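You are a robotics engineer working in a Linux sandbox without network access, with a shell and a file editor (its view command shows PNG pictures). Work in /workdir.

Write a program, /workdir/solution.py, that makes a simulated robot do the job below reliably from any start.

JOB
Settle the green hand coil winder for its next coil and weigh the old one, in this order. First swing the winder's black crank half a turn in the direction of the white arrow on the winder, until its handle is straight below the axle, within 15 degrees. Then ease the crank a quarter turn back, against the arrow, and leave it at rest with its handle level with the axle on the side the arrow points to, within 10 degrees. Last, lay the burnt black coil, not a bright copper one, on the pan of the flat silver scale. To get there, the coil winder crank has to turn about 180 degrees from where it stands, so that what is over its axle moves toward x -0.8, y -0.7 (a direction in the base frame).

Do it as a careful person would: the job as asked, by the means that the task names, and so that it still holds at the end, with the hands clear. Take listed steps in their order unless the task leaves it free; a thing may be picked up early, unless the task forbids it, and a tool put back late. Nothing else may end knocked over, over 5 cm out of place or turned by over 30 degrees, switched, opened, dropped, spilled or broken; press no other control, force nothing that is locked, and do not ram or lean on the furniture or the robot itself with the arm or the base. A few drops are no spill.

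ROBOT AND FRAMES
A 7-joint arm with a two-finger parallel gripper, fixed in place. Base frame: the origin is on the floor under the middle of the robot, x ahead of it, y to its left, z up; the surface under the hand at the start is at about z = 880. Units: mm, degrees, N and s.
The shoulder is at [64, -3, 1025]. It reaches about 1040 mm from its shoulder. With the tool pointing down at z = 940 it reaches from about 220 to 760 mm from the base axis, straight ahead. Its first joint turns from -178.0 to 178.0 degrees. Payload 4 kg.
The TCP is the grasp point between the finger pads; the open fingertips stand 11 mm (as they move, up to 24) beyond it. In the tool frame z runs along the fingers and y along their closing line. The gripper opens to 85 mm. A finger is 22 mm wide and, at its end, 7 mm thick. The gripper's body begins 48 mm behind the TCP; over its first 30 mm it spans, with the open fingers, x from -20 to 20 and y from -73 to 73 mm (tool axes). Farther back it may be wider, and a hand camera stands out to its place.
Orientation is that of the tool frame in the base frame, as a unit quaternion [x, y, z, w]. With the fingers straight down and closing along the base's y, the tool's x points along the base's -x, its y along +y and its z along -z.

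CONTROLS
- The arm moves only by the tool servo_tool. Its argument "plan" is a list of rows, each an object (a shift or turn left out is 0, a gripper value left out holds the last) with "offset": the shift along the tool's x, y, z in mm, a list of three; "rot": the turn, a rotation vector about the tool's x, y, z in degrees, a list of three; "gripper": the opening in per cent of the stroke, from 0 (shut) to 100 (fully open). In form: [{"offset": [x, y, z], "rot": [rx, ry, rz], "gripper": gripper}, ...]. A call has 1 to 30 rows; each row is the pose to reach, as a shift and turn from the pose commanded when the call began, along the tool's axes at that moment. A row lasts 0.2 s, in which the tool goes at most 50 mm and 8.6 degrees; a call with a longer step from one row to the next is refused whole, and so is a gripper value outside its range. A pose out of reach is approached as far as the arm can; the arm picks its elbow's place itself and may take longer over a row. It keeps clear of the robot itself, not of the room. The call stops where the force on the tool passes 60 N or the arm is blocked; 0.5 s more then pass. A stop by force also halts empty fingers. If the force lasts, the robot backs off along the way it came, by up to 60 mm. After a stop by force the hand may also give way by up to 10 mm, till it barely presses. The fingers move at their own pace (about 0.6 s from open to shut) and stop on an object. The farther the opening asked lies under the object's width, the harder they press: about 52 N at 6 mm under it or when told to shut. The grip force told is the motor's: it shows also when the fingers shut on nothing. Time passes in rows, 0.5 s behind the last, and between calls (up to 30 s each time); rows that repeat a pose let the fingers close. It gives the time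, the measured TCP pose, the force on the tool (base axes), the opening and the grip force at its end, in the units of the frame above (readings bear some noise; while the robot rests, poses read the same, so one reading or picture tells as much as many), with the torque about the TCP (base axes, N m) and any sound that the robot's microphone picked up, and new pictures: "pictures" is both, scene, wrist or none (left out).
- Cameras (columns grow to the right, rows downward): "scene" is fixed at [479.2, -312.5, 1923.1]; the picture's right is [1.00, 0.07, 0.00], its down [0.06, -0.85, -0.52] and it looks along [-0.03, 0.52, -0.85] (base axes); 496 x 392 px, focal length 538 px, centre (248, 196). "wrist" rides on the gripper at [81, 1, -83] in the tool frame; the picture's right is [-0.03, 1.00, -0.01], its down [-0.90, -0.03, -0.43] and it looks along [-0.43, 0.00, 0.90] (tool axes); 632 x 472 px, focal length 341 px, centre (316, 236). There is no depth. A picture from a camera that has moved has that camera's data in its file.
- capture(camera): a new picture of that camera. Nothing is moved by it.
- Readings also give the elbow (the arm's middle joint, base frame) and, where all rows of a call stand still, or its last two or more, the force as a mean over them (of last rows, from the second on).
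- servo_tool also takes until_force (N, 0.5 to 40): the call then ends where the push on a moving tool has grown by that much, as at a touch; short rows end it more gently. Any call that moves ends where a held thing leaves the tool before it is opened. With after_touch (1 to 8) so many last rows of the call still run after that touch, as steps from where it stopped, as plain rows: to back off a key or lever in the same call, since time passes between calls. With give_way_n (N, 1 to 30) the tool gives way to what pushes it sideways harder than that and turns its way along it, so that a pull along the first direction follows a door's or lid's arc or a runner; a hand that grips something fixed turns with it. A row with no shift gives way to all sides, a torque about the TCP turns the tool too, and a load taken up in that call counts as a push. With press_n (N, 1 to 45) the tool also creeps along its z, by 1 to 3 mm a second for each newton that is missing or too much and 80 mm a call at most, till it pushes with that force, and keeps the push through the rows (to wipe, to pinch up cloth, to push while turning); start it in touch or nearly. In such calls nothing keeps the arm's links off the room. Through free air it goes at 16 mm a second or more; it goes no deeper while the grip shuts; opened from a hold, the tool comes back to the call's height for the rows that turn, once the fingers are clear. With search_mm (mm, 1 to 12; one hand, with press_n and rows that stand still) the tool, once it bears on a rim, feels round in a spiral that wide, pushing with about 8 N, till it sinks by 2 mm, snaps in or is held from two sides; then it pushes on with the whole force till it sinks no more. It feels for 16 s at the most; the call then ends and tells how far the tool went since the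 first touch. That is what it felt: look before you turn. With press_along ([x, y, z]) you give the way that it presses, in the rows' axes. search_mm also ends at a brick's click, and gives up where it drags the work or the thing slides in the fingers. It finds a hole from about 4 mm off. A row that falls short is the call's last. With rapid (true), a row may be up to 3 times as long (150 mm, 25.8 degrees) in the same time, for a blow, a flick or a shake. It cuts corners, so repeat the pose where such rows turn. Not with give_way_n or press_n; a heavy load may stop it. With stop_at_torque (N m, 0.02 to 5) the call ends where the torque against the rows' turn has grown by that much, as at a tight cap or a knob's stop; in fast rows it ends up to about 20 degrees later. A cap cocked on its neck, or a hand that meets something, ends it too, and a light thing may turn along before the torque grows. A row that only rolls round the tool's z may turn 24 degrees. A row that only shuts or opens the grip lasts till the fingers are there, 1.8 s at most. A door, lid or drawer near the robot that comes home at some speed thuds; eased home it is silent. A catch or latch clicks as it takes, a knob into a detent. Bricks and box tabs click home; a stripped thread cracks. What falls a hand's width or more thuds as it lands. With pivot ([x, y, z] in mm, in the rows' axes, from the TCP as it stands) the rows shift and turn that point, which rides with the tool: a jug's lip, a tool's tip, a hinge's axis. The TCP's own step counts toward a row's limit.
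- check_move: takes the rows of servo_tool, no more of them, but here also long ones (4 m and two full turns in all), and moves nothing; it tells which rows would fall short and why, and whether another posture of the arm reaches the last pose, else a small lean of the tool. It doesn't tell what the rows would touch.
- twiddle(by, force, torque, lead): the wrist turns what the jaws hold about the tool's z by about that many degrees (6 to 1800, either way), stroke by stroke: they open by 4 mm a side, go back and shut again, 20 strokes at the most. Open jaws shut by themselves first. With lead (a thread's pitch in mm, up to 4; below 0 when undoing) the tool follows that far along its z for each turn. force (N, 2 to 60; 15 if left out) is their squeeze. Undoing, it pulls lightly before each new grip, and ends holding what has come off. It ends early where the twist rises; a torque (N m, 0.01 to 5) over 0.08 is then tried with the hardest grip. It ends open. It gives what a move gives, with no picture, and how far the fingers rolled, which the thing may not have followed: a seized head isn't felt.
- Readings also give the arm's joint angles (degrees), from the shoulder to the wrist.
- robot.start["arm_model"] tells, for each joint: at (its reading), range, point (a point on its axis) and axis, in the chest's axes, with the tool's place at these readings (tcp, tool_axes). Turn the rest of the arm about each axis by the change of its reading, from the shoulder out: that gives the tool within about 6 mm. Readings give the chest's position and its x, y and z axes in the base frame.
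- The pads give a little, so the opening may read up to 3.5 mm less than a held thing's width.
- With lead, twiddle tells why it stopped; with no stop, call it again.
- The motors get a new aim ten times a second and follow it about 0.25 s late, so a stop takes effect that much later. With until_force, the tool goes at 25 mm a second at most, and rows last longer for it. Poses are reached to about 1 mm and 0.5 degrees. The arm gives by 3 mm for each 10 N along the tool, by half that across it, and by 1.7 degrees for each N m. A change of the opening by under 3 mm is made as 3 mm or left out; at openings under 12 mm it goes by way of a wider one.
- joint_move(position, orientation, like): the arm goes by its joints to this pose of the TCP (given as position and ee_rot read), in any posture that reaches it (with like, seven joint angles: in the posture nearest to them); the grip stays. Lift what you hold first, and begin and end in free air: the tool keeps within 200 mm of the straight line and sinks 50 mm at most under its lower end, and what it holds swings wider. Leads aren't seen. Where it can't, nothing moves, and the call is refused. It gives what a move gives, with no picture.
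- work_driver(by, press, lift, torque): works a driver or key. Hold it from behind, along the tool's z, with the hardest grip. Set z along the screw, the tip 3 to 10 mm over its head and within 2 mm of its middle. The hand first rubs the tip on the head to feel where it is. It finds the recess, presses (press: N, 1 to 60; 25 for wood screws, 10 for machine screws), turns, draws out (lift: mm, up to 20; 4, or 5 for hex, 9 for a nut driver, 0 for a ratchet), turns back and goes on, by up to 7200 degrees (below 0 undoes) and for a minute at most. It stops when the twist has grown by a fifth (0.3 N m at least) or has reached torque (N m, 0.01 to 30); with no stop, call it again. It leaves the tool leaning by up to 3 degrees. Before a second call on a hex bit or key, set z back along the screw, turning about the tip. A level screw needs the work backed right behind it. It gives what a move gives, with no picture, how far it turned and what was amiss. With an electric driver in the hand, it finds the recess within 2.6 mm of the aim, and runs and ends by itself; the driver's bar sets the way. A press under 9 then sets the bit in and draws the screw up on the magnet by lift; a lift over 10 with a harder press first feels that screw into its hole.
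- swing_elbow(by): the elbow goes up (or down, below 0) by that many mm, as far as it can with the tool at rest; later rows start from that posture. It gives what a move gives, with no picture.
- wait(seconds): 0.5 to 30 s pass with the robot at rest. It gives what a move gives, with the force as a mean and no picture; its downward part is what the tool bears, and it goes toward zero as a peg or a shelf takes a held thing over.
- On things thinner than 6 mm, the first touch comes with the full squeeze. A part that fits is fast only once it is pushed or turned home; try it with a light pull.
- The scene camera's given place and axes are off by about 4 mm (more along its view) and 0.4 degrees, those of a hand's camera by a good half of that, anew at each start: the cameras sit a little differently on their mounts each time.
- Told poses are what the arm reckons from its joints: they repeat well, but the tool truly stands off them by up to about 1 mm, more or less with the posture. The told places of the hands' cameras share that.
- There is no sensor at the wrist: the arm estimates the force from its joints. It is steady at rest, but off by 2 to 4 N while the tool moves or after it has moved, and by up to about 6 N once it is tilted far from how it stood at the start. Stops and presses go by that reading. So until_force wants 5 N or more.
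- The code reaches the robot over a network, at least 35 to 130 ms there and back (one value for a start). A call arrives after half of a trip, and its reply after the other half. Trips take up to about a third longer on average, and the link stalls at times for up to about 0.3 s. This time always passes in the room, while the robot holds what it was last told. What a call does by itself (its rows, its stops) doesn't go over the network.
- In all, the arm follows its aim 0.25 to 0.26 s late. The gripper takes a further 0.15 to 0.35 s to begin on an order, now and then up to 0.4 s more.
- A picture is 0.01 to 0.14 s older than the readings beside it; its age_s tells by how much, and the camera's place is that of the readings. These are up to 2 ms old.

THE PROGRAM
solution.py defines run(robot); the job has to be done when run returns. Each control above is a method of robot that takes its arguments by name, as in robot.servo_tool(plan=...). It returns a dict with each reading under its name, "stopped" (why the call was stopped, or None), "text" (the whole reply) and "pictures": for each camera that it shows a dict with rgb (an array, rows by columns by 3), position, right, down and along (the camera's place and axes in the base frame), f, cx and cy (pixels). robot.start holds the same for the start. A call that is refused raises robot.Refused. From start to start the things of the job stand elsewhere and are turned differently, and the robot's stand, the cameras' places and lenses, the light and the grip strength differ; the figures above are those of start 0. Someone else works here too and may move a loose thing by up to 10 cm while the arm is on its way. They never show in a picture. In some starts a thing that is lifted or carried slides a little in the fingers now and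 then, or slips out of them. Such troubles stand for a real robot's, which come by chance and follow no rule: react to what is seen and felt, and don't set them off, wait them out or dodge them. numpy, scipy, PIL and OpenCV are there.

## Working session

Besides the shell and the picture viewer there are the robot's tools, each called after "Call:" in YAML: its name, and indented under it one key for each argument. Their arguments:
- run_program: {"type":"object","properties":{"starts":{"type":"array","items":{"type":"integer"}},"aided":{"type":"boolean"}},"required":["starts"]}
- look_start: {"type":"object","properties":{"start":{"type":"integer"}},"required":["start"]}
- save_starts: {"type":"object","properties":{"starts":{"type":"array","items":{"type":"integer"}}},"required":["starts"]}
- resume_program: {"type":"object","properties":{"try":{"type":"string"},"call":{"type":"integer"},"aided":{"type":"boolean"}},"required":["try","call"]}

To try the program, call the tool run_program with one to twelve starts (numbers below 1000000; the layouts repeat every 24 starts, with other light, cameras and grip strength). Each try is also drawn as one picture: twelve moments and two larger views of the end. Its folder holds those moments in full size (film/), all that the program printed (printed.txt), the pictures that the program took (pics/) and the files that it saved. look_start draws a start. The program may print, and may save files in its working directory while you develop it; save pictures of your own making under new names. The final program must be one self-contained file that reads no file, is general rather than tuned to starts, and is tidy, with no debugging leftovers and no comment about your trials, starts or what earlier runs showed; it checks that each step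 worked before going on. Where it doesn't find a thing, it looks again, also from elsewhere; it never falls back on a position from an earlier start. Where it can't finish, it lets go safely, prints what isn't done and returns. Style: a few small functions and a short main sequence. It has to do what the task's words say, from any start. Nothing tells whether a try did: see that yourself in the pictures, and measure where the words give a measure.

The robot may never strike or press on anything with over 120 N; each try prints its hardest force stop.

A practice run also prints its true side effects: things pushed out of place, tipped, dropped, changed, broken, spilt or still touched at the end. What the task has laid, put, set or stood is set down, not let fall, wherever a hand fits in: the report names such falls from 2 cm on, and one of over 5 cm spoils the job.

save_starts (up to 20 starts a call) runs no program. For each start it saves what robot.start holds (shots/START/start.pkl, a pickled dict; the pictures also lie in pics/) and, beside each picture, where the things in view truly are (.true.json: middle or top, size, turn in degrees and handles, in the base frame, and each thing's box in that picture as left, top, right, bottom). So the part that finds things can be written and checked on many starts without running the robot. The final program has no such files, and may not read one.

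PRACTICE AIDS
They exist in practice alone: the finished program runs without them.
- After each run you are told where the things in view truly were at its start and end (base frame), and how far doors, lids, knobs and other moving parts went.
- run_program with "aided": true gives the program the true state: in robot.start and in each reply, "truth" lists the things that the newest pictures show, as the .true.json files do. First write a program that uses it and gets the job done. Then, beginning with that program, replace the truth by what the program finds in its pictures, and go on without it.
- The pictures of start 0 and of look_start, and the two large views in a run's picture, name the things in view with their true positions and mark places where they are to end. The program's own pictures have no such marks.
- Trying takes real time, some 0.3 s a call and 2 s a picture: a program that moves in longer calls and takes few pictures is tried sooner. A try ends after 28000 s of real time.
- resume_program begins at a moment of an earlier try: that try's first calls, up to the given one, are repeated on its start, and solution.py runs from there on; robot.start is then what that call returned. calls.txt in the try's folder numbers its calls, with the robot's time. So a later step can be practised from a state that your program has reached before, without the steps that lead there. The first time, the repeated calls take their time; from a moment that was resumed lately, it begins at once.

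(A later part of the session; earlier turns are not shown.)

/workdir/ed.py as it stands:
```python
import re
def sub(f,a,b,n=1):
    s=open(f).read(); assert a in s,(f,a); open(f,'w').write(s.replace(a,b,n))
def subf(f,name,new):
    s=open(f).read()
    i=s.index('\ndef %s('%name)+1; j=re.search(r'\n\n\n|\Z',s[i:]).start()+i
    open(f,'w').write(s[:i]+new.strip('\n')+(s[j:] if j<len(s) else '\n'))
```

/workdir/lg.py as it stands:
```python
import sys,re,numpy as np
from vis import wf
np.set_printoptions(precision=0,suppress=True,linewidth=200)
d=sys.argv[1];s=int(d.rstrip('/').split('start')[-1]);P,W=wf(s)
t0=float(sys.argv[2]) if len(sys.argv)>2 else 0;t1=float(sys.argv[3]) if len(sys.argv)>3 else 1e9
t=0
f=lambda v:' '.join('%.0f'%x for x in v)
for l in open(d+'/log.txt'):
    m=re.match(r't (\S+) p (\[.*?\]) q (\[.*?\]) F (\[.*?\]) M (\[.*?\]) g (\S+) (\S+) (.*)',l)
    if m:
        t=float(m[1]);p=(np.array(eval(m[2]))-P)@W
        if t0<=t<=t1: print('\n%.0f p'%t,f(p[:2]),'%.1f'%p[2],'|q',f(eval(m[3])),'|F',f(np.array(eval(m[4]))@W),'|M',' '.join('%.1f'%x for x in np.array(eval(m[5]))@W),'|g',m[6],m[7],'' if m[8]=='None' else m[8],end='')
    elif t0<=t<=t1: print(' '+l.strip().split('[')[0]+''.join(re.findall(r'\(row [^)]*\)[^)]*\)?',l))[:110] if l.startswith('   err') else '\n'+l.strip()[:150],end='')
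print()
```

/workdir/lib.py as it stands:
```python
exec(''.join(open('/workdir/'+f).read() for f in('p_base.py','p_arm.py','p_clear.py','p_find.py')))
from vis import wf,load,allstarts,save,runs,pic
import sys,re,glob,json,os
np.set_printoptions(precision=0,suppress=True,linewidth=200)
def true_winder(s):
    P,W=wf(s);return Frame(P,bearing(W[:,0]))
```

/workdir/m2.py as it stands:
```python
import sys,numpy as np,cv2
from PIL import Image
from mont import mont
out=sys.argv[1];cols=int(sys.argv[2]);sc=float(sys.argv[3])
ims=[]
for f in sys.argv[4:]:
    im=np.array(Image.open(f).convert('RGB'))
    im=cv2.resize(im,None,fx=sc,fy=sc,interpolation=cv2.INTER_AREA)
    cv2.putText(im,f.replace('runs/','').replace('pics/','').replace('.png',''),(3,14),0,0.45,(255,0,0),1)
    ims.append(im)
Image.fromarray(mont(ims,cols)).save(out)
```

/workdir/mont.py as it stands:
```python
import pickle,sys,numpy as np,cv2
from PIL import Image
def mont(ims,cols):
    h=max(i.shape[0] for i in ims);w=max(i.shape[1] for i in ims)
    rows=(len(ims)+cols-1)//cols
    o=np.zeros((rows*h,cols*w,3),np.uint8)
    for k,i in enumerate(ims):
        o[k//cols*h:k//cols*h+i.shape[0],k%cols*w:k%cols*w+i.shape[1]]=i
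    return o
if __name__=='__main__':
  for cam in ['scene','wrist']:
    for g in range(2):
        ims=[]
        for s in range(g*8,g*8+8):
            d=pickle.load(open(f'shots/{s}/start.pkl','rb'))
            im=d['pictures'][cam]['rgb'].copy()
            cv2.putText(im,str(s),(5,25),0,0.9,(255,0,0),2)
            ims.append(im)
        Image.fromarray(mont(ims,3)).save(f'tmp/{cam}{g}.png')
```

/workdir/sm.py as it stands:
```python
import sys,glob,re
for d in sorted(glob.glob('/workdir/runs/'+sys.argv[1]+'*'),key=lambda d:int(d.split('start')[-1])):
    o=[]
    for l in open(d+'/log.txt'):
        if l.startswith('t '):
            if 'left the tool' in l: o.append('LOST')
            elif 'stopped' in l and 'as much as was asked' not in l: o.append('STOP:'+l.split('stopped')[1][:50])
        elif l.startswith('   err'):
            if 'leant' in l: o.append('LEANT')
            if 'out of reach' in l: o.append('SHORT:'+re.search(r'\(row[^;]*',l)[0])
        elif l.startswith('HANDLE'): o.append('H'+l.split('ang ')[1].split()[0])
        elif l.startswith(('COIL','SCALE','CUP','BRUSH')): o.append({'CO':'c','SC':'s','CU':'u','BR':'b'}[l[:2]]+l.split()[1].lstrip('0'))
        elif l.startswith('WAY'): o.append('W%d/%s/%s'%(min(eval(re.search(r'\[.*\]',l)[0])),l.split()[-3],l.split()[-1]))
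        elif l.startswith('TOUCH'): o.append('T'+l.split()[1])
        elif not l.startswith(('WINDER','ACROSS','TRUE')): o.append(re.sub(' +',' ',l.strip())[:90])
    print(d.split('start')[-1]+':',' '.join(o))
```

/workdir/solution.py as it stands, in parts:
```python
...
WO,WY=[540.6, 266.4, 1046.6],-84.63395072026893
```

Call:
resume_program:
  try: "021_start4"
  call: 85

```text
start 4: the program crashed; ended at 360 s after 102 calls; force stops 0; side effects: none; picture: runs/025_start4/film.png
truly, at the start (base frame, mm): coil winder crank middle [534.0, 364.0, 1054.0], turned to 0.0 degrees (shut 0.0, open 360.0); burnt black coil middle [888.0, 747.0, 883.0], turned 115.0 degrees; wire scale pan top [618.0, -43.0, 895.0], turned -77.0 degrees; turn counter hand middle [499.0, 263.0, 1091.0], turned to 0.0 degrees (shut 0.0, open 360.0); wire scale tare button middle [530.0, -120.0, 897.0], slid to -0.0 (shut 0.0, open 2.0); wire scale middle [601.0, -47.0, 886.0], turned -77.0 degrees
truly, at the end (base frame, mm): coil winder crank middle [527.0, 363.0, 1048.0], turned to 89.6 degrees (shut 0.0, open 360.0); burnt black coil middle [617.0, -42.0, 901.0], turned 107.0 degrees; wire scale pan top [618.0, -43.0, 895.0], turned -77.0 degrees; wire scale middle [601.0, -47.0, 886.0], turned -77.0 degrees
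truly, parts that move: coil winder crank turns from 0 (shut) to 360 (open) degrees: 0 at the start, 0 to 89.6 on the way, 89.6 at the end; turn counter hand turns from 0 (shut) to 360 (open) degrees: 0 at the start, 0 to 0 on the way, 0 at the end; wire scale tare button slides from 0 (shut) to 2 (open) mm: -0 at the start, -0 to -0 on the way, -0 at the end; winder wire reel turns from 0 (shut) to 360 (open) degrees: 89.6 at the start, 89.6 to 89.6 on the way, 89.6 at the end; left side bench drawer slides from 0 (shut) to 415 (open) mm: 0 at the start, 0 to 0 on the way, 0 at the end
Traceback (most recent call last):
  File "solution.py", line 762, in run
    weigh_coil(arm,winder)
    ~~~~~~~~~~^^^^^^^^^^^^
  File "solution.py", line 743, in weigh_coil
    raise Trouble("the coil didn't come to lie on the pan")
<run_path>.Trouble: the coil didn't come to lie on the pan
```

```bash
cd /workdir && python3 sm.py 025 | cut -c1-700; python3 lg.py runs/025_start4 | cut -c1-150 | grep -m1 -A24 TOUCH; python3 m2.py tmp/a.png 3 0.6 $(ls runs/025_start4/pics/*wrist.png | sed -n '7,10p;12,13p')
```

```text
4: s.69 c.72 c.73 u.69 W-40/12/-3 W-40/20/-50 b.81 W50/58/-58 b.37 T-3.2 W25/74/139 DRAG [-290. 204. -164.] [25, 35, 44, 36, 28, 22, 6, 0] LOST Attempt broken off: the arm was held up on its way. s.82 c.73 c.75 u.70 W-40/12/-3 W-40/20/-50 b.84 W89/58/-54 b.36 T-3.3 W46/61/131 DRAG [-283. 203. -164.] [61, 64, 57, 49, 36, 26, 16, 10] T1.5 s.82 c.74 c.75 u.72 W29/54/-23 c.59 T0.3 c.53 W35/54/15 LOST Attempt broken off: the coil didn't get to the scale. s.82 c.74 u.72 W36/54/-23 c.58 T0.2 c.52 W34/54/15 s.39 T21.8
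TOUCH -3.2
169 p -378 -40 -150.1 |q 84 65 18 53 48 60 -103 |F 0 -1 4 |M 0.1 -0.2 -0.1 |g 51.3 17.3 
169 p -378 -40 -150.1 |q 84 65 18 53 48 60 -103 |F 0 -1 4 |M 0.1 -0.2 -0.1 |g 51.3 17.3 
WAY room [73, 77, 31, 25] tilt 74 yaw 139
173 p -347 -62 175.9 |q 81 50 16 22 43 88 -67 |F -1 1 -1 |M -0.2 -0.2 -0.0 |g 51.3 17.1  err 3.5 0.4 
178 p -212 71 175.6 |q 67 24 14 85 83 33 32 |F -2 3 -1 |M -0.1 -0.2 -0.1 |g 51.3 17.2  err 3.7 0.4 
179 p -212 71 175.8 |q 67 24 14 85 83 33 32 |F -2 4 -1 |M -0.3 -0.1 -0.1 |g 51.3 17.7 
182 p -363 269 -51.4 |q 54 74 7 28 71 33 46 |F -1 2 -1 |M 0.0 -0.4 -0.1 |g 51.3 17.9  err 1.9 0.4 
182 p -363 269 -51.4 |q 54 74 7 28 71 33 46 |F -1 2 -1 |M 0.0 -0.4 -0.1 |g 51.3 17.9 
185 p -364 267 -80.7 |q 55 75 10 30 73 31 41 |F -0 2 0 |M -0.2 -0.2 0.0 |g 51.3 16.9  err 1.4 0.5 
185 p -364 267 -80.7 |q 55 75 10 30 73 31 41 |F -0 2 0 |M -0.2 -0.2 0.0 |g 51.3 16.9 
DRAG [-290.  204. -164.] [25, 35, 44, 36, 28, 22, 6, 0]
189 p -262 147 -43.2 |q 55 48 2 67 66 35 55 |F -2 2 -1 |M -0.2 -0.3 -0.2 |g 51.3 18.1  err 0.6 0.6 
189 p -262 147 -43.2 |q 55 48 2 67 66 35 55 |F -2 2 -1 |M -0.2 -0.3 -0.2 |g 51.3 18.1 
193 p -208 72 178.1 |q 51 28 -10 64 53 53 80 |F -1 2 -1 |M 0.0 -0.2 -0.1 |g 51.3 17.8  err 1.3 0.3 
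198 p -347 -65 178.0 |q 81 49 13 24 46 88 -68 |F -1 2 -1 |M -0.2 -0.2 -0.1 |g 51.3 17.5  err 0.9 0.3 
198 p -347 -65 177.7 |q 81 49 13 24 46 88 -68 |F -1 2 -1 |M -0.2 -0.2 -0.1 |g 51.3 17.6 
201 p -379 -39 -62.8 |q 82 59 14 49 50 66 -95 |F -1 2 -1 |M 0.1 -0.3 -0.1 |g 48.3 0.0 stopped in row 11: the held thing left the tool; the commanded p
Attempt broken off: the arm was held up on its way.
203 p -379 -39 -62.8 |q 82 59 14 49 50 66 -95 |F -1 2 -1 |M 0.0 -0.3 -0.1 |g 66.3 0.1 
206 p -348 -64 178.1 |q 81 50 12 23 45 88 -68 |F -1 2 -1 |M -0.2 -0.2 -0.1 |g 66.3 0.1  err 0.7 0.2 
207 p -347 -64 178.6 |q 81 50 12 22 46 88 -68 |F -1 2 -0 |M -0.2 -0.3 -0.1 |g 85.2 0.1 
212 p 305 -6 219.6 |q 10 16 25 50 -10 96 6 |F -1 1 -1 |M -0.1 -0.2 0.1 |g 85.2 0.1  err 1.2 0.4 
212 p 305 -6 219.6 |q 10 16 25 50 -10 96 6 |F -1 1 -1 |M -0.1 -0.2 0.1 |g 85.2 0.1 
SCALE 0.82 [ 315.   46. -152.] 9.0
```

View /workdir/tmp/a.png

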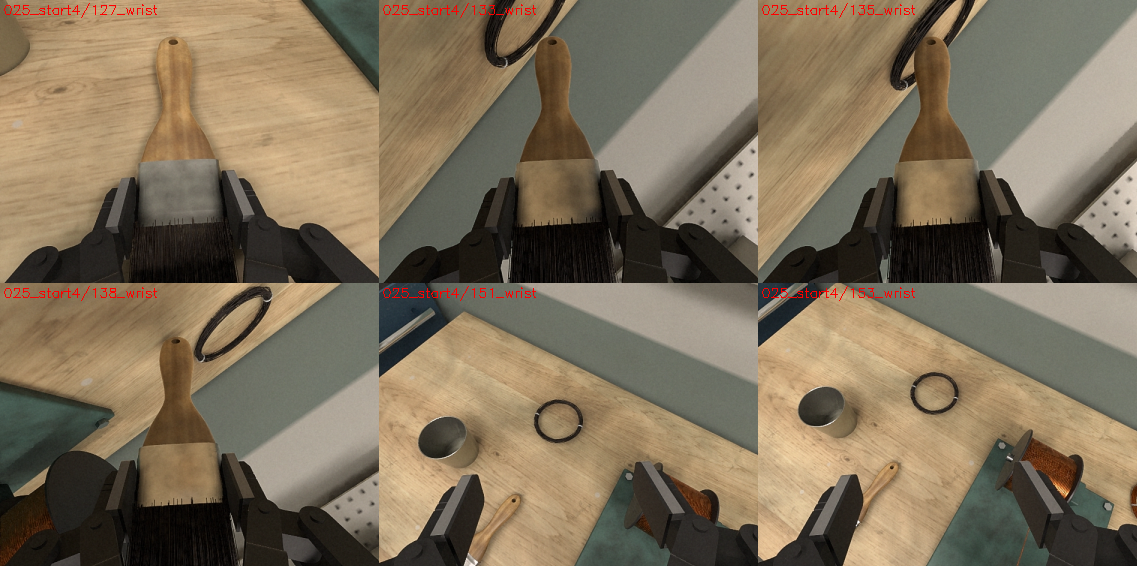

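```bash
cd /workdir && grep -h BRUSH runs/02[135]_start4/log.txt | head -12 | tr '\n' '|'; grep -h BRUSH runs/025_start4/log.txt; mkdir -p old && cp p_*.py old/; cat > src.py <<'E'
"""Sets the coil winder's crank and lays the black coil on the scale.

Lengths are in mm and angles in degrees. A pose is a pair (p, R) of position and rotation matrix.
The winder's frame has its origin on the axle under the arrow, x toward the crank and y against
the arrow. The crank's angle counts from straight up, in the arrow's direction.
"""
from contextlib import contextmanager
from itertools import product, takewhile

import cv2
import numpy as np
from numpy.linalg import norm
from scipy import ndimage, optimize
from scipy.spatial.transform import Rotation

X, Y, Z = np.eye(3)
DOWN = np.diag([1.0, -1.0, -1.0])

# The robot. The hand is a set of balls (x, y, z, radius) in the tool's frame.
SHOULDER = np.array([60.0, 0.0, 1025.0])
UPPER_ARM, FOREARM, WRIST_TO_TCP = 421.0, 314.3, 309.6
MAST_HEAD = np.array([(-130, 100, 1490), (60, 270, 1600)])
HAND = np.array([(0, 0, -70, 36), (0, 0, -105, 43), (0, 0, -140, 46), (0, 0, -190, 42), (0, 0, -250, 42),
                 (86, 0, -92, 30), (55, 0, -120, 22), (-46, 0, -112, 22)]
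                + [(x, side * y, z, r) for side in (1, -1) for x, y, z, r in
                   [(0, 14, 12, 10), (0, 19, -10, 13), (0, 32, -38, 20), (0, 43, -70, 22), (55, 32, -148, 28)]])

# The winder and its bench, in the winder's frame.
ARROW = np.float32([(-4, 27.5), (4, 27.5), (4, -5.5), (13, -5.5), (0, -27.5), (-13, -5.5), (-4, -5.5)])
BENCH_Z, ARROW_Z, TRAVEL_Z = -170.0, 85.5, 180.0
CRANK_R, HANDLE_R, HANDLE_GRIP, HANDLE_END = 80.0, 11.0, 127.0, 150.0
BOXES = np.array([
    [(-200, -60, -170), (70, 300, -154)],    # base plate
    [(-40, -45, -170), (40, 42, 86)],        # head
    [(40, -92, -12), (152, 12, 12)],         # crank, set level
    [(-198, -12, -12), (-40, 12, 12)],       # axle
    [(-180, 220, -170), (-45, 260, -55)],    # reel's post and pin
    [(-125, 0, -30), (-115, 240, 50)],       # wire
    [(-1500, 497, -170), (1500, 600, 900)],  # wall
    [(-470, 385, 225), (200, 500, 900)],     # shelf
    [(600, -20, -170), (1200, 500, 900)],    # oven
])
DRUMS = np.array([(-120, 0, 0, 40, 67), (-120, 240, -70, 45, 59)])  # middle, half length, radius
ROUTES = [[], [(-120, 150), (60, 170)], [(40, 330)], [(-270, 390), (40, 370)]]  # ways past the reel
SURVEY = [(360, 90), (-300, 320), (-350, 30), (0, 200), (330, 350)]  # views of these cover the bench

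# The loose things.
COIL_R, WIRE_R = 55.0, 5.5
SCALE_SIZE, SCALE_H, PAN, BUTTON = (170, 220), 18.0, (0, 18, 0), (55, -86, 0)
CUP_R, CUP_H = 45.0, 90.0
BRUSH_LENGTH, BRUSH_HEAD, TIP_TO_FERRULE = 220.0, (93, 48), 147.0
import builtins #DBG
def print(*a): #DBG
    with open('log.txt','a') as f: builtins.print(*a,file=f) #DBG


class Trouble(Exception):
    """A step can't go on as planned."""


# ---- Geometry ----

def turn(axis, degrees):
    return cv2.Rodrigues(np.radians(axis * degrees))[0]


def spin(R, S):
    """The rotation vector, in R's axes, that turns R into S."""
    return Rotation.from_matrix(R.T @ S).as_rotvec(degrees=True)


def unit(v):
    return v / norm(v, axis=-1, keepdims=True)


def bearing(v):
    return np.degrees(np.arctan2(v[1], v[0]))


def grid(xs, ys):
    x, y = np.meshgrid(xs, ys)
    return np.stack([x, y, 0 * x], -1).astype(float)


def between(start, end, step):
    """Poses in short steps along the straight way from one pose to another."""
    (p, R), (q, S) = start, end
    about = spin(R, S)
    n = int(max(norm(q - p) / step, norm(about) / 7)) + 1
    return [(p + t * (q - p), R @ turn(about, t)) for t in np.arange(1, n + 1) / n]


def meeting_point(eyes, points):
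    """Where the rays from the eyes through the points come closest."""
    across = [np.eye(3) - np.outer(d, d) for d in unit(np.subtract(points, eyes))]
    return np.linalg.solve(sum(across), sum(a @ eye for a, eye in zip(across, eyes)))


class Frame:
    """An upright frame; calling it with a point of its own gives that point in the base frame."""

    def __init__(self, origin, yaw):
        self.origin, self.yaw, self.R = origin, yaw, turn(Z, yaw)

    def __call__(self, *point):
        return self.origin + self.R @ point

    def local(self, points):
        return (points - self.origin) @ self.R


# ---- Seeing ----

BENCH = grid(np.arange(-720, 620, 2), np.arange(-170, 500, 2))
PATCH = grid(np.arange(-150, 151, 2), np.arange(-150, 151, 2))
PATCH_R = norm(PATCH, axis=-1)
ARROW_PATCH = grid(np.arange(-22, 23), np.arange(-33, 34))
ARROW_DEPTH = np.array([[cv2.pointPolygonTest(ARROW, (x, y), True) for x, y, _ in row] for row in ARROW_PATCH])


def on_plane(pic, pixels, z):
    """The points at height z that these pixels show."""
    uv = (pixels + 0.5 - [pic["cx"], pic["cy"]]) / pic["f"]
    rays = uv[:, :1] * pic["right"] + uv[:, 1:] * pic["down"] + pic["along"]
    return pic["position"] + rays * (z - pic["position"][2]) / np.minimum(rays[:, 2:], -1e-3)


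def colours(pic, points, mode="constant"):
    """The colours seen at points in space; beyond the picture NaN, or those of its "nearest" edge."""
    rays = points - pic["position"]
    zoom = pic["f"] / np.maximum(rays @ pic["along"], 1e-3)
    at = [pic["cy"] - 0.5 + zoom * (rays @ pic["down"]), pic["cx"] - 0.5 + zoom * (rays @ pic["right"])]
    return np.stack([ndimage.map_coordinates(pic["rgb"][..., c], at, float, order=1, mode=mode, cval=np.nan)
                     for c in range(3)], -1)


def brightness(pic, point, radius):
    return np.median(np.nan_to_num(colours(pic, point + PATCH[PATCH_R < radius]))) + 1


def standardised(values):
    values = values.ravel() - values.mean()
    return values / (norm(values) + 1e-9)


def bright_blobs(pic, z):
    """The area, middle and direction of each bright blob, taken to lie at height z."""
    red = cv2.GaussianBlur(pic["rgb"][..., 0], (0, 0), 0.7)
    for level in range(80, 240, 20):
        for outline in cv2.findContours(np.uint8(red > level), cv2.RETR_LIST, cv2.CHAIN_APPROX_NONE)[0]:
            if 15 < cv2.contourArea(outline) < 15000:
                m = cv2.moments(np.float32(on_plane(pic, outline[:, 0], z)[:, :2]))
                middle = np.array([m["m10"], m["m01"]]) / max(m["m00"], 1)
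                yield m["m00"], middle, bearing([m["mu20"] - m["mu02"], 2 * m["mu11"]]) / 2


def find_arrow(pic, z=880 - BENCH_Z + ARROW_Z):
    """The frame of the white arrow on green, taken to lie at height z, or None."""
    def seen(x, y, yaw, size):
        return colours(pic, [x, y, z] + size * ARROW_PATCH @ turn(Z, yaw).T, "nearest")

    def on_green(guess):
        red, green, _ = np.median(seen(*guess)[ARROW_DEPTH < -4], axis=0)
        return green > 1.12 * red

    def misfit(guess):
        blur = 0.5 + norm([*guess[:2], z] - pic["position"]) / pic["f"]
        return standardised(seen(*guess)[..., 0]) - standardised(np.tanh(ARROW_DEPTH / blur))

    guesses = [(*middle, way + side, 1) for area, middle, way in bright_blobs(pic, z)
               for side in (90, -90) if 250 < area < 1100]
    best = min(filter(on_green, guesses), key=lambda guess: norm(misfit(guess)), default=None)
    if best is None:
        return None
    fit = optimize.least_squares(misfit, best, x_scale=[1, 1, 2, 0.03], max_nfev=30)
    print('ARROW %.3f'%fit.cost) #DBG
    return Frame(np.array([*fit.x[:2], z]), fit.x[2]) if fit.cost < 0.1 else None


def handle_contrast(pic, axis, end, gap):
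    """How much darker the picture is just inside than outside the outline of a handle that ends here."""
    sight = end - pic["position"]
    side = unit(np.cross(axis, sight))
    back = np.cross(side, axis) * -np.sign(sight @ axis)
    spine = end - np.outer(np.linspace(8, 65, 12), axis)
    arc = np.radians(np.linspace(-45, 45, 12))
    edges = np.array([spine + HANDLE_R * side, spine - HANDLE_R * side,
                      end + HANDLE_R * (np.outer(np.cos(arc), back) + np.outer(np.sin(arc), side))])
    outward = np.array([side, -side, axis])[:, None]
    green = colours(pic, np.array([edges + k * gap * outward for k in (1, 0.6, 0.3, -0.3, -0.6, -1)]))[..., 1]
    return np.nan_to_num((green[:3].mean(0) - green[3:].mean(0)) / (green[0] + green[-1] + 20)).mean()


def crank_angle(pics, winder):
    """The crank's angle, from the outline of its black handle."""
    def misfit(end, gap):
        return -np.mean([handle_contrast(pic, winder.R @ X, winder(*end), gap) for pic in pics])

    end = min((turn(X, a) @ [HANDLE_END, 0, CRANK_R] for a in range(0, 360, 3)), key=lambda e: misfit(e, 8))
    for gap in (6, 3):
        simplex = end + 2 * np.array([0 * X, X, Y, Z])
        end = optimize.minimize(misfit, end, (gap,), "Nelder-Mead", options={"initial_simplex": simplex, "xatol": 0.1}).x
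    print('HANDLE',end.round(1),'ang %.1f'%bearing([end[2], -end[1]]),'%.3f'%-misfit(end,3)) #DBG
    return (bearing([end[2], -end[1]]) + 90) % 360 - 90


def from_above(pic, winder, height):
    """A picture redrawn on a plane over the bench: its points, their brightness, and how far
    their tint lies from the wood's (about 0) toward grey (over 1) or copper (far below 0)."""
    points = winder(0, 0, BENCH_Z + height) + BENCH @ winder.R.T
    red, green, blue = np.moveaxis(colours(pic, points), -1, 0)
    tint = (red - blue) / (red + blue + 20)
    wood = np.percentile(np.append(tint[red > 110], 0.15), 65)
    tint[green > 1.2 * red + 3] = np.nan
    return points, np.nan_to_num(green), np.nan_to_num((wood - 0.04 - tint) / 0.06, nan=0.5)


def best_fit(points, feature, shapes, alone=1):
    """Where which shape encloses a feature best: (contrast, point, the shape's key).
    A shape is given as the depth inside its outline, on PATCH; `alone` weighs the feature outside it."""
    fits = []
    for key, depth in shapes.items():
        inside, outside = (np.clip(side * depth, 0, 1) * (side * depth < 10) for side in (1, -1))
        kernel = inside / inside.sum() - alone * outside / outside.sum()
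        contrast = cv2.filter2D(np.float32(np.clip(feature, 0, 1)), -1, kernel)
        fits.append((contrast.max(), points.reshape(-1, 3)[contrast.argmax()], key))
    return max(fits, key=lambda fit: fit[0])


def rectangles(size):
    return {yaw: (np.divide(size, 2) - abs(PATCH @ turn(Z, yaw))[..., :2]).min(-1) for yaw in range(-90, 90, 3)}


def find_coil(pic, winder, least=0.4):
    """The frame of the black coil, which lies on the bench or on something flat, or None."""
    def fit(height):
        points, light, grey = from_above(pic, winder, height + WIRE_R)
        around = ndimage.grey_closing(light, 11)
        black = 2 * (around - light) / (around + 10) * (grey > -2.5)
        return best_fit(points, black, {"ring": WIRE_R - abs(PATCH_R - COIL_R)})

    contrast, middle, _ = max(map(fit, (0, SCALE_H / 2, SCALE_H)), key=lambda found: found[0])
    print('COIL %.2f'%contrast,winder.local(middle).round()) #DBG
    return Frame(middle, 0) if contrast > least else None


def find_pan(pic, winder, least=0.55):
    """The frame of the scale's pan, which lies away from the dark button, or None."""
    points, _, grey = from_above(pic, winder, SCALE_H)
    contrast, middle, yaw = best_fit(points, grey, rectangles(SCALE_SIZE))
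    scale = min((Frame(middle, winder.yaw + yaw + flip) for flip in (0, 180)),
                key=lambda s: min(0.8, brightness(pic, s(*BUTTON), 10) / brightness(pic, s(*BUTTON), 22)))
    print('SCALE %.2f'%contrast,winder.local(scale(*PAN)).round(),round(scale.yaw-winder.yaw)) #DBG
    return Frame(scale(*PAN), scale.yaw) if contrast > least else None


def find_cup(pic, winder, least=0.25):
    """The frame of the tin cup's rim, or None."""
    points, _, grey = from_above(pic, winder, CUP_H)
    contrast, middle, _ = best_fit(points, ndimage.grey_opening(grey, 9), {"disc": CUP_R - PATCH_R}, alone=2)
    print('CUP %.2f'%contrast,winder.local(middle).round()) #DBG
    return Frame(middle, 0) if contrast > least else None


def find_brush(pic, winder, least=0.55):
    """The frame of the tip of the brush's handle, with x away from the dark bristles, or None."""
    points, light, grey = from_above(pic, winder, 12)
    dark = (light > 0) & (light < 0.3 * np.percentile(light, 95))
    contrast, middle, yaw = best_fit(points, np.maximum(grey, dark), rectangles(BRUSH_HEAD), alone=2)
    head = min((Frame(middle, winder.yaw + yaw + flip) for flip in (0, 180)),
               key=lambda h: brightness(pic, h(-28, 0, 0), 12))
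    print('BRUSH %.2f'%contrast,winder.local(head(173,0,0)).round(),round(head.yaw)) #DBG
    return Frame(head(BRUSH_LENGTH - BRUSH_HEAD[0] / 2, 0, -4), head.yaw) if contrast > least else None


# ---- Reach and clearance ----

def posture(p, R):
    """Joint angles that reach a pose with the elbow up."""
    wrist = p - WRIST_TO_TCP * R @ Z - SHOULDER
    span = norm(wrist)
    bend = np.arccos(np.clip((span ** 2 - UPPER_ARM ** 2 - FOREARM ** 2) / (2 * UPPER_ARM * FOREARM), -1, 1))
    lean = np.arccos(wrist[2] / span) - np.arctan2(FOREARM * np.sin(bend), UPPER_ARM + FOREARM * np.cos(bend))
    lean, bend = np.degrees([lean, bend])
    m = (turn(Z, bearing(wrist)) @ turn(Y, lean + bend)).T @ R
    return np.array([bearing(wrist), lean, 0, bend,
                     -bearing(m[:, 2]), np.degrees(np.arccos(np.clip(m[2, 2], -1, 1))), bearing(m[2])])


def links(q):
    """The upper arm, the elbow and the forearm at these joint angles, as balls."""
    out = turn(Z, q[0])
    elbow = SHOULDER + UPPER_ARM * out @ turn(Y, q[1]) @ Z
    wrist = elbow + FOREARM * out @ turn(Y, q[1] + q[3]) @ Z
    return np.vstack([np.linspace([*SHOULDER, 50], [*elbow, 50], 9), [*elbow + 30 * out @ Y, 50],
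                      [*elbow - 30 * out @ Y, 50], np.linspace([*elbow, 48], [*wrist, 40], 9)])


def slack(p, R):
    """About how many degrees a pose is from a joint's limit, a singular posture or the robot's own mast."""
    q = posture(p, R)
    arm = links(q)[:, :3]
    off_axis = norm((arm[-1] - SHOULDER)[:2])
    off_mast = norm(arm - np.clip(arm, *MAST_HEAD), axis=1).min()
    return min(q[3] - 10, 145 - q[3], 175 - abs(q[4]), 117 - q[5], q[5] - 5, 175 - abs(q[6]),
               off_axis / 5 - 15, off_mast / 3 - 16)


def first_in_reach(poses):
    """The first of the poses that the arm takes with ease, else the least strained."""
    tried = []
    for pose in poses:
        tried.append((slack(*pose), pose))
        if tried[-1][0] >= 5:
            break
    return max(tried, key=lambda item: item[0])[1]


def eased(p, R):
    """The pose with the tool pitched by as little as it takes to be in reach."""
    hinge = turn(Z, bearing(p - SHOULDER)) @ -Y
    return first_in_reach((p, turn(hinge, pitch) @ R) for pitch in sorted(range(-40, 61, 2), key=abs))


def way_down(winder, p, R):
    """Poses that lead from the travelling height, in front of the shelf, down to a pose."""
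    x, y, _ = winder.local(p)
    out = (p - SHOULDER) * [1, 1, 0]
    top = winder(x, y, TRAVEL_Z) - unit(out) * max(0, y - 250, norm(out) - 720)
    half_way = (p + winder(x, y, TRAVEL_Z + 30)) / 2 - unit(out) * max(0, norm(out) - 850)
    return [eased(top, R), eased(half_way, R), (p + 30 * Z, R), (p, R)]


class Space:
    """The room that the fixtures and some posts (top, radius) leave to the arm and its hand."""

    def __init__(self, winder, posts=(), hand=HAND):
        self.winder, self.posts, self.hand = winder, posts, hand

    def loaded(self, arm, points, radius):
        """The same with a load in the hand, which now has balls at these points."""
        load = np.c_[(np.array(points) - arm.p) @ arm.R, [radius] * len(points)]
        return Space(self.winder, self.posts, np.vstack([self.hand, load]))

    def above(self, height):
        """The same without all that is below a height over the bench."""
        return Space(self.winder, [*self.posts, (self.winder(0, 0, BENCH_Z + height), np.inf)], self.hand)

    def gaps(self, points):
        """How far each point is from the nearest obstacle."""
        local = self.winder.local(points)[:, None]
        d = local - DRUMS[:, :3]
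        boxes = norm(local - np.clip(local, BOXES[:, 0], BOXES[:, 1]), axis=-1)
        drums = np.hypot((abs(d[..., 0]) - DRUMS[:, 3]).clip(0), (norm(d[..., 1:], axis=-1) - DRUMS[:, 4]).clip(0))
        posts = [np.hypot((points - top)[:, 2].clip(0), (norm((points - top)[:, :2], axis=1) - radius).clip(0))
                 for top, radius in self.posts]
        return np.min([*boxes.T, *drums.T, *posts], axis=0)

    def room(self, *poses):
        """The least clearance in these poses; a degree of slack counts as 4 mm."""
        def clearance(p, R):
            balls = np.vstack([np.c_[p + self.hand[:, :3] @ R.T, self.hand[:, 3]], links(posture(p, R))])
            return min(*self.gaps(balls[:, :3]) - balls[:, 3], 4 * slack(p, R))

        return min(clearance(*pose) for pose in poses)

    def best_way(self, ends):
        """Of (pose, awkwardness) pairs, the way down to the handiest pose that leaves the arm room, or None."""
        def merit(poses, awkwardness):
            return min(25, self.room(*poses)) - awkwardness

        likely = sorted(ends, key=lambda end: -merit(end[:1], end[1]))[:40]
        way, _ = max(((way_down(self.winder, *pose), cost) for pose, cost in likely), key=lambda item: merit(*item))
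        print('WAY room',[round(self.room(w)) for w in way],'tilt %.0f'%np.degrees(np.arccos(-way[-1][1][2,2])),'yaw %.0f'%((bearing(way[-1][1][:,1])+270-bearing(way[-1][0]-SHOULDER))%360-180)) #DBG
        return way if self.room(*way) > 13 else None

    def way_across(self, start, end):
        """Of the routes from one pose to another, the one on which a load rides lowest over the bench."""
        def lowest(p, R):
            tried = []
            for lift in range(0, 320, 20):
                lack = max(0, 28 - self.above(SCALE_H).room(eased(np.array([*p[:2], end[0][2] + lift]), R)))
                tried.append((40 + lift + 100 * lack, end[0][2] + lift))
                if lack == 0:
                    break
            return min(tried)

        def route(corners):
            stops = [(p, DOWN) for p in (start[0], *(self.winder(x, y, BENCH_Z) for x, y in corners), end[0])]
            places = [start[0]] + [p for leg in zip(stops, stops[1:]) for p, _ in between(*leg, 25)]
            turns = [start[1] @ turn(spin(start[1], end[1]), t) for t in np.linspace(0, 1, len(places))]
            costs, heights = zip(*map(lowest, places, turns))
            heights = ndimage.maximum_filter(heights, 3)
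            print('ACROSS',round(sum(costs)),[round(z-self.winder.origin[2]-BENCH_Z) for z in heights]) #DBG
            return sum(costs), [eased(np.array([*p[:2], z]), R) for p, z, R in zip(places, heights, turns)]

        return min(map(route, ROUTES), key=lambda item: item[0])[1] + [end]


# ---- Moving ----

class Arm:
    """The robot, with the pose (p, R) and the opening that it was last told to take."""

    def __init__(self, robot):
        self.robot, self.opening = robot, 85
        self.note(robot.start)
        self.eye = (robot.start["pictures"]["wrist"]["position"] - self.p) @ self.R

    def note(self, reply):
        self.reply = reply
        self.p, self.R = np.array(reply["position"]), Rotation.from_quat(reply["ee_rot"]).as_matrix()
        print('t',reply['t'],'p',reply['position'],'q',reply['joint angles'],'F',reply['force'],'M',reply['moment'],'g',reply['grip_width'],reply['grasp_force'],reply['stopped']); [print('NOTE',l) for l in reply['text'].splitlines() if 'leant' in l or 'heard' in l or 'sound' in l] #DBG

    def follow(self, *poses, step=35, **options):
        """Goes through the poses on straight lines; tells whether it got to the end."""
        rows = [row for leg in zip([(self.p, self.R), *poses], poses) for row in between(*leg, step)]
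        for batch in (rows[i:i + 30] for i in range(0, len(rows), 30)):
            plan = [{"offset": ((p - self.p) @ self.R).tolist(), "rot": spin(self.R, R).tolist()} for p, R in batch]
            self.note(self.robot.servo_tool(plan=plan, **options))
            p, R = batch[-1]
            print('   err %.1f %.1f'%(norm(p-self.p),norm(spin(self.R,R))),posture(p,R).round(), self.reply['text'].replace('\n',' ') if norm(p-self.p)>8 and not self.reply['stopped'] else '') #DBG
            if self.reply["stopped"] or norm(p - self.p) > 8 or norm(spin(self.R, R)) > 5:
                return False
            self.p, self.R = p, R
        return True

    def go(self, *poses, step=25):
        if not self.follow(*poses, step=step):
            raise Trouble("the arm was held up on its way")

    def travel(self, p, R):
        self.go(*[eased(*pose) for pose in between((self.p, self.R), (p, R), 35)[:-1]], (p, R), step=35)

    def come_over(self, way):
        """Follows a way down, with the elbow high, as far as its last pose but one."""
        self.travel(*way[0])
        self.note(self.robot.swing_elbow(by=150))
        self.go(*way[1:-1])

    def touch_down(self, p, R):
        """Lowers the hand through a pose till it meets something."""
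        self.follow((p + 22 * Z, R), (p - 15 * Z, R), step=3, until_force=7)
        print('TOUCH %.1f'%(self.p[2]-p[2])) #DBG

    def unwind(self, p, R):
        """Takes a pose with the wrist unrolled and, if there is a way, with the elbow up."""
        roll = self.reply["joint angles"][6]
        self.follow(*[(self.p, self.R @ turn(Z, roll * part)) for part in (0.5, 1)])
        for _ in range(2):
            try:
                return self.note(self.robot.joint_move(position=p.tolist(), like=posture(p, R).tolist(),
                                                       orientation=Rotation.from_matrix(R).as_quat().tolist()))
            except self.robot.Refused:
                print('REFUSED') #DBG
                self.follow((p, R))

    def jaws(self, opening):
        pose, self.opening = (self.p, self.R), opening
        self.note(self.robot.servo_tool(plan=[{"gripper": min(100, opening / 0.85)}]))
        if not self.reply["stopped"]:
            self.p, self.R = pose

    def holds(self):
        return self.reply["grip_width"] > self.opening + 2 and "left the tool" not in str(self.reply["stopped"])

    def picture(self, camera="wrist"):
        return self.robot.capture(camera=camera)["pictures"][camera]

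    def look(self, p, R):
        self.travel(p, R)
        return self.picture()


@contextmanager
def attempt(arm, winder):
    """However an attempt goes, it ends with any load set down and the open hand raised."""
    try:
        yield
    except Trouble as trouble:
        print(f"Attempt broken off: {trouble}.")
    finally:
        if arm.holds():
            arm.touch_down(winder(*winder.local(arm.p)[:2], BENCH_Z + 20), arm.R)
            arm.jaws(arm.reply["grip_width"] + 18)
        arm.follow(*way_down(winder, arm.p, arm.R)[::-1], step=25)
        arm.jaws(85)


# ---- The crank ----

def crank_views(winder):
    """Two poses from which the hand's camera sees both the arrow and the handle."""
    def view(x, lean, roll):
        return winder(*turn(X, roll) @ [x, -8, 90] + ARROW_Z * Z), winder.R @ turn(X, roll) @ turn(Y, lean) @ DOWN

    rolls = range(0, 31, 5)
    return [first_in_reach(view(x, lean, roll) for x, lean in ((30, -25), (42, -14), (50, -6)) for roll in rolls),
            first_in_reach(view(110, 0, roll) for roll in reversed(rolls))]


def glances(arm):
    """Pictures of the bench: those at hand, then new ones with the arm elsewhere."""
    yield from arm.robot.start["pictures"].values()
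    for way in (0, -45, 45):
        arm.unwind(*eased(turn(Z, way) @ [420, 0, 1300], turn(Z, way) @ DOWN))
        yield from map(arm.picture, ("scene", "wrist"))


def locate_winder(arm):
    """The winder's frame, from a first sight of its arrow and two close views of it."""
    for rough in filter(None, map(find_arrow, glances(arm))):
        views = crank_views(Frame(rough(0, 0, -ARROW_Z), rough.yaw))
        arm.unwind(*views[0])
        pics = [arm.look(*view) for view in views]
        arrows = [find_arrow(pic) for pic in pics]
        if all(arrows):
            middle = meeting_point([pic["position"] for pic in pics], [arrow.origin for arrow in arrows])
            print('WINDER',(middle - ARROW_Z * Z).round(1).tolist(),bearing(sum(arrow.R @ X for arrow in arrows))) #DBG
            return Frame(middle - ARROW_Z * Z, bearing(sum(arrow.R @ X for arrow in arrows)))
    raise Trouble("the winder is nowhere to be seen")


def handle_pose(winder, angle, roll, lean):
    return winder(*turn(X, angle) @ [HANDLE_GRIP, 0, CRANK_R]), winder.R @ turn(X, roll) @ turn(Y, lean) @ DOWN


def way_to_handle(winder, angle):
    """Poses that lead from above to where the fingers stand astride the handle."""
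    def way(roll, lean):
        p, R = handle_pose(winder, angle, roll, lean)
        near = p - 45 * R @ Z
        return [(winder(*winder.local(near)[:2], 140), R), (near, R), (p, R)]

    return max((way(roll, lean) for roll in (0, 10, 20, 30) for lean in (10, 0)),
               key=lambda poses: min(12, *(slack(*pose) for pose in poses)))


def plan_stroke(winder, begin, end):
    """The least strained arc on which the hand turns with the handle from one angle to another."""
    strokes = [[handle_pose(winder, a, roll + a - (begin + end) / 2, lean) for a in np.linspace(begin, end, 12)]
               for roll in range(-30, 41, 5) for lean in (15, 30)]
    return max(strokes, key=lambda poses: min(slack(*pose) for pose in poses))


def swing(arm, winder, begin, end):
    """Turns the crank by its handle, taking a new grip for each short stroke."""
    stops = np.linspace(begin, end, int(abs(end - begin) / 50) + 2)
    over, *down = way_to_handle(winder, begin)
    arm.travel(*over)
    arm.jaws(45)
    arm.go(*down)
    for first, *arc in (plan_stroke(winder, a, b) for a, b in zip(stops, stops[1:])):
        arm.go(first)
        arm.jaws(2 * HANDLE_R - 3)
        arm.follow(*arc)
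        arm.jaws(45)
    arm.go(*way_to_handle(winder, end)[::-1])


def set_crank(arm, winder, goal):
    """Turns the crank till it is seen to rest at an angle."""
    for tries_left in reversed(range(5)):
        angle = crank_angle([arm.look(*view) for view in crank_views(winder)[::-1]], winder)
        if abs(angle - goal) < 6:
            return
        if tries_left:
            with attempt(arm, winder):
                swing(arm, winder, angle, goal)
    raise Trouble("the crank doesn't come to rest where it should")


# ---- The coil ----

def view_of(arm, winder, spot):
    """A pose from which the hand's camera looks down on a spot, as steeply as there is room for."""
    def view(slant):
        sight = turn(Z, bearing(spot - SHOULDER)) @ DOWN @ turn(Y, slant)
        R = sight @ turn(Y, 19)
        return spot + sight @ Z * 480 / sight[2, 2] - R @ arm.eye, R

    return max(map(view, sorted(range(-30, 65, 5), key=abs)), key=lambda pose: min(40, Space(winder).room(pose)))


def search(arm, winder, name, find, first):
    """Looks over the bench, from a first spot on, till a thing shows well; gives it and the picture."""
    for spot in [first] + [winder(x, y, BENCH_Z) for x, y in SURVEY]:
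        for _ in range(3):
            pic = arm.look(*view_of(arm, winder, spot))
            thing = find(pic, winder)
            if thing is None:
                break
            if norm(thing.origin - spot) < 70:
                return thing, pic
            spot = thing.origin
    raise Trouble(f"the {name} is nowhere to be seen")


def still_at(arm, winder, find, place):
    """Makes sure from close by, where the fingers hide a part of it, that a thing is at its place."""
    thing = find(arm.picture(), winder, least=0.2)
    if thing is None or norm((thing.origin - place)[:2]) > 20:
        raise Trouble("the thing to take is no longer where it was")
    return thing.origin


def carry(arm, space, p, R):
    """Brings a load close over a pose; where the way is barred, takes it back."""
    way = space.way_across((arm.p, arm.R), (p + 40 * Z, R))
    if not arm.follow(*way, step=45):
        if arm.holds():
            arm.follow(*way[np.argmin([norm(q - arm.p) for q, _ in way])::-1])
        raise Trouble("the load didn't get to its place")


def on_bench(point, way, tilt, aside=0):
    """The pose with the fingertips on the bench beside a point, and the hand tilted to reach along a way."""
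    R = turn(Z, way) @ DOWN @ turn(Y, tilt)
    return point - R @ [-min(8, tilt / 4), aside, 19], R


def coil_grips(coil, variety):
    """Poses with the jaws astride the coil's wall, and their awkwardness, blurred by `variety`."""
    for yaw, tilt, side in product(range(-120, 121, 10), range(0, 61, 6), (1, -1)):
        awkwardness = abs(tilt - 15) / 6 + abs(yaw) / 30 + np.random.uniform(0, variety)
        yield on_bench(coil, bearing(coil - SHOULDER) + yaw, tilt, side * COIL_R), awkwardness


def pick_up(arm, winder, coil, way):
    """Pinches the coil's wall; gives the coil's middle as it is held."""
    arm.jaws(32)
    arm.come_over(way)
    seen = still_at(arm, winder, find_coil, coil)
    p, R = way[-1]
    arm.touch_down(p + seen - coil, R)
    arm.jaws(0)
    if not arm.holds():
        raise Trouble("the fingers missed the coil")
    return np.array([*still_at(arm, winder, find_coil, seen)[:2], seen[2]])


def bring_to_pan(arm, space, coil, pan):
    """Brings the held coil level over the middle of the pan."""
    ahead = (bearing(pan - SHOULDER) - bearing(arm.R @ X) + 180) % 360 - 180
    turns = {yaw: turn(Z, ahead + yaw) for yaw in range(-120, 121, 10)}
    way = space.best_way(((pan + WIRE_R * Z + T @ (arm.p - coil), T @ arm.R), abs(yaw) / 30 + abs(ahead + yaw) / 60)
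                         for yaw, T in turns.items())
    if way is None:
        raise Trouble("the pan is out of reach")
    carry(arm, space.loaded(arm, [coil + COIL_R * turn(Z, a) @ X for a in range(0, 360, 15)], 8), *way[-1])
    seen = find_pan(arm.picture(), space.winder, least=0.3)
    if seen and 8 < norm(seen.origin - pan) < 130:
        arm.go((arm.p + seen.origin - pan, arm.R))


def nearer_place(space, coil, farthest):
    """The place nearest to the robot to which the coil can slide without meeting anything."""
    def merit(place):
        return 10 * min(30, *space.gaps(np.linspace(coil, place, 12)[3:]) - COIL_R) - norm(place - SHOULDER)

    return max((coil + length * turn(Z, bearing(SHOULDER - coil) + way) @ X
                for length in range(80, farthest + 1, 20) for way in range(-80, 81, 5)), key=merit)


def drag(arm, space, tip, goal):
    """Slides a tip that stands in the coil over the bench; the hand rises about it on the way."""
    shift = (goal - tip) * [1, 1, 0]
    shift += 35 * unit(shift)
    rises = {part: turn(np.cross(shift, Z), part / 10) for part in np.linspace(0, 1, 24)}
    track = [(tip + part * shift + T @ (arm.p - tip), T @ arm.R) for part, T in rises.items()]
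    print('DRAG',space.winder.local(goal).round(),[round(space.room(t)) for t in track[::3]]) #DBG
    arm.follow(*takewhile(lambda pose: space.room(pose) > 10, track))


def hook_nearer(arm, space, coil):
    """Draws the coil nearer with the shut fingertips; tells whether it lay within their reach."""
    goal = nearer_place(space, coil, 180)
    tip = coil + 28 * unit(goal - coil)
    way = space.best_way((on_bench(tip, bearing(coil - SHOULDER) + yaw, tilt), tilt / 20)
                         for yaw in range(-50, 51, 10) for tilt in range(20, 63, 3))
    if way:
        with attempt(arm, space.winder):
            arm.jaws(0)
            arm.come_over(way)
            still_at(arm, space.winder, find_coil, coil)
            arm.touch_down(*way[-1])
            arm.go((arm.p + 2 * Z, arm.R))
            drag(arm, space, arm.p + arm.R @ [-11, 0, 24], goal)
    return way is not None


def take_brush(arm, space, brush):
    """Grips the brush by its ferrule, lightly, with the hand nearly in line with the handle."""
    way = space.best_way((on_bench(brush(4 - TIP_TO_FERRULE, 0, -3), brush.yaw, tilt), -tilt / 4)
                         for tilt in range(2, 59, 4))
    if way is None:
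        raise Trouble("the brush is out of reach")
    arm.jaws(70)
    arm.come_over(way)
    still_at(arm, space.winder, find_brush, brush.origin)
    arm.touch_down(*way[-1])
    arm.jaws(47)
    if not arm.holds():
        raise Trouble("the fingers missed the brush")


def rake_poses(arm, brush, tip, way):
    """Poses that set the held brush's tip on a point, slanting down along a way, and their awkwardness."""
    for yaw, pitch, roll in product(range(-40, 41, 10), range(30, 51, 5), range(-150, 151, 15)):
        T = turn(Z, way + yaw) @ turn(Y, pitch) @ turn(X, roll) @ brush.R.T
        yield (tip + T @ (arm.p - brush.origin), T @ arm.R), abs(yaw) / 10 + abs(roll) / 60 - pitch / 10


def rake_nearer(arm, space, coil):
    """Rakes a coil that is beyond the fingers' reach nearer with the brush, and puts the brush back."""
    winder, raked = space.winder, False
    home = brush = search(arm, winder, "brush", find_brush, coil)[0]
    taken = [(home(-x, 0, 0), 25) for x in np.linspace(0, BRUSH_LENGTH, 6)]
    goal = nearer_place(Space(winder, [*space.posts, *taken]), coil, 240)
    tip = coil + 10 * unit(goal - coil) - WIRE_R * Z
    for _ in range(3):
        with attempt(arm, winder):
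            take_brush(arm, space, brush)
            back = home(*brush.local(arm.p)), home.R @ brush.R.T @ arm.R
            laden = space.loaded(arm, [brush(-x, 0, 0) for x in np.linspace(0, BRUSH_LENGTH, 12)], 12)
            way = None if raked else space.above(0).best_way(rake_poses(arm, brush, tip, bearing(coil - goal)))
            if way:
                carry(arm, laden, *way[-1])
                arm.follow(way[-1], step=3, until_force=7)
                arm.picture() #DBG
                drag(arm, space, tip, goal)
                arm.picture() #DBG
                raked = True
            carry(arm, laden, *back)
        brush = search(arm, winder, "brush", find_brush, home.origin)[0]
        if raked and all(norm(brush(-x, 0, 0) - home(-x, 0, 0)) < 35 for x in (0, BRUSH_LENGTH)):
            return
    raise Trouble("the brush isn't back in its place" if raked else "the coil is out of reach")


def weigh_coil(arm, winder):
    """Moves the black coil till it is seen to lie on the middle of the pan."""
    pan, coil = (winder(x, y, BENCH_Z) for x, y in SURVEY[:2])
    for tries in range(12):
        pan = search(arm, winder, "scale", find_pan, pan)[0].origin
        seen, pic = search(arm, winder, "black coil", find_coil, coil)
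        coil = seen.origin
        if norm((coil - pan)[:2]) < 10:
            print('DONE', (coil - pan).round(1)) #DBG
            return
        cup = find_cup(pic, winder)
        space = Space(winder, [(cup.origin, CUP_R)] if cup else [])
        way = space.best_way(coil_grips(coil, 3 * tries))
        if way:
            with attempt(arm, winder):
                bring_to_pan(arm, space, pick_up(arm, winder, coil, way), pan)
                coil = pan
        elif not hook_nearer(arm, space, coil):
            rake_nearer(arm, space, coil)
    raise Trouble("the coil doesn't come to lie on the pan")


def run(robot):
    arm = Arm(robot)
    steps = [("swing the crank half a turn", set_crank, 180),
             ("ease the crank a quarter turn back", set_crank, 90),
             ("lay the black coil on the scale", weigh_coil),
             ("see that the crank is still level", set_crank, 90)]
    try:
        winder = locate_winder(arm)
        while steps:
            _, step, *goal = steps[0]
            step(arm, winder, *goal)
            steps.pop(0)
    except (Trouble, robot.Refused) as trouble:
        print(f"Stopped: {trouble}. Not done: {'; '.join(step[0] for step in steps)}.")
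E
cat > mk.sh <<'E'
cd /workdir; cp src.py solution.py; python3 -c "import solution"
E
cat > mkf.sh <<'E'
cd /workdir; grep -v '#DBG' src.py > solution.py; python3 -c "import solution"
E
cat > mkx.sh <<'E'
cd /workdir; cat src.py $1 > solution.py
grep WINDER runs/$2/log.txt | sed -E 's/WINDER (\[.*\]) (.*)/WO,WY=\1,\2/' >> solution.py; python3 -c "import solution"
E
sed -i "1s/.*/exec(open('\/workdir\/src.py').read()); del print/" lib.py
sed -i "s/'WINDER','ACROSS','TRUE'/'WINDER','ACROSS','TRUE','ARROW'/" sm.py
sh mk.sh; grep -v DBG src.py | wc; grep -n "Refused\|commanded" runs/025_start4/log.txt | cut -d' ' -f25- | sort | uniq | tail -3
```

```text
BRUSH 0.82 [-377.   11. -158.] 179|BRUSH 0.45 [-379.   15. -158.] 179|BRUSH 0.83 [-373.   11. -158.] 179|BRUSH 0.45 [-373.   13. -158.] 179|BRUSH 0.85 [-293.  197. -158.] -154|BRUSH 0.90 [-293.  197. -158.] -154|BRUSH 0.55 [-298.  200. -158.] -151|BRUSH 0.41 [ -91.  -34. -158.] 95|BRUSH 0.25 [-653.  479. -158.] -82|BRUSH 0.41 [ -91.  -34. -158.] 95|BRUSH 0.26 [-224.  245. -158.] 5|BRUSH 0.40 [ 621.   -5. -158.] 8|BRUSH 0.81 [-373.    9. -158.] 179
BRUSH 0.37 [-372.   12. -158.] 176
BRUSH 0.84 [-373.   21. -158.] 182
BRUSH 0.36 [-371.   23. -158.] 179
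    756    4581   33942
19.3 stopped in row 14: the force on the tool changed by as much as was asked; the commanded pose now lies on the row's line, as far along as the tool got
67.0 stopped in row 4: the held thing left the tool; the commanded pose is now the measured one
83.7 stopped in row 17: the force on the tool changed by as much as was asked; the commanded pose now lies on the row's line, as far along as the tool got
```

```bash
cd /workdir && python3 - <<'E'
from ed import *
sub('src.py','''    def picture(self, camera="wrist"):
''','''    def picture(self, camera="wrist"):
        self.note(self.reply)
''')
sub('src.py','find_brush, coil)[0]','find_brush, winder(*SURVEY[2], BENCH_Z))[0]')
E
sh mk.sh
```

```text
(no output)
```

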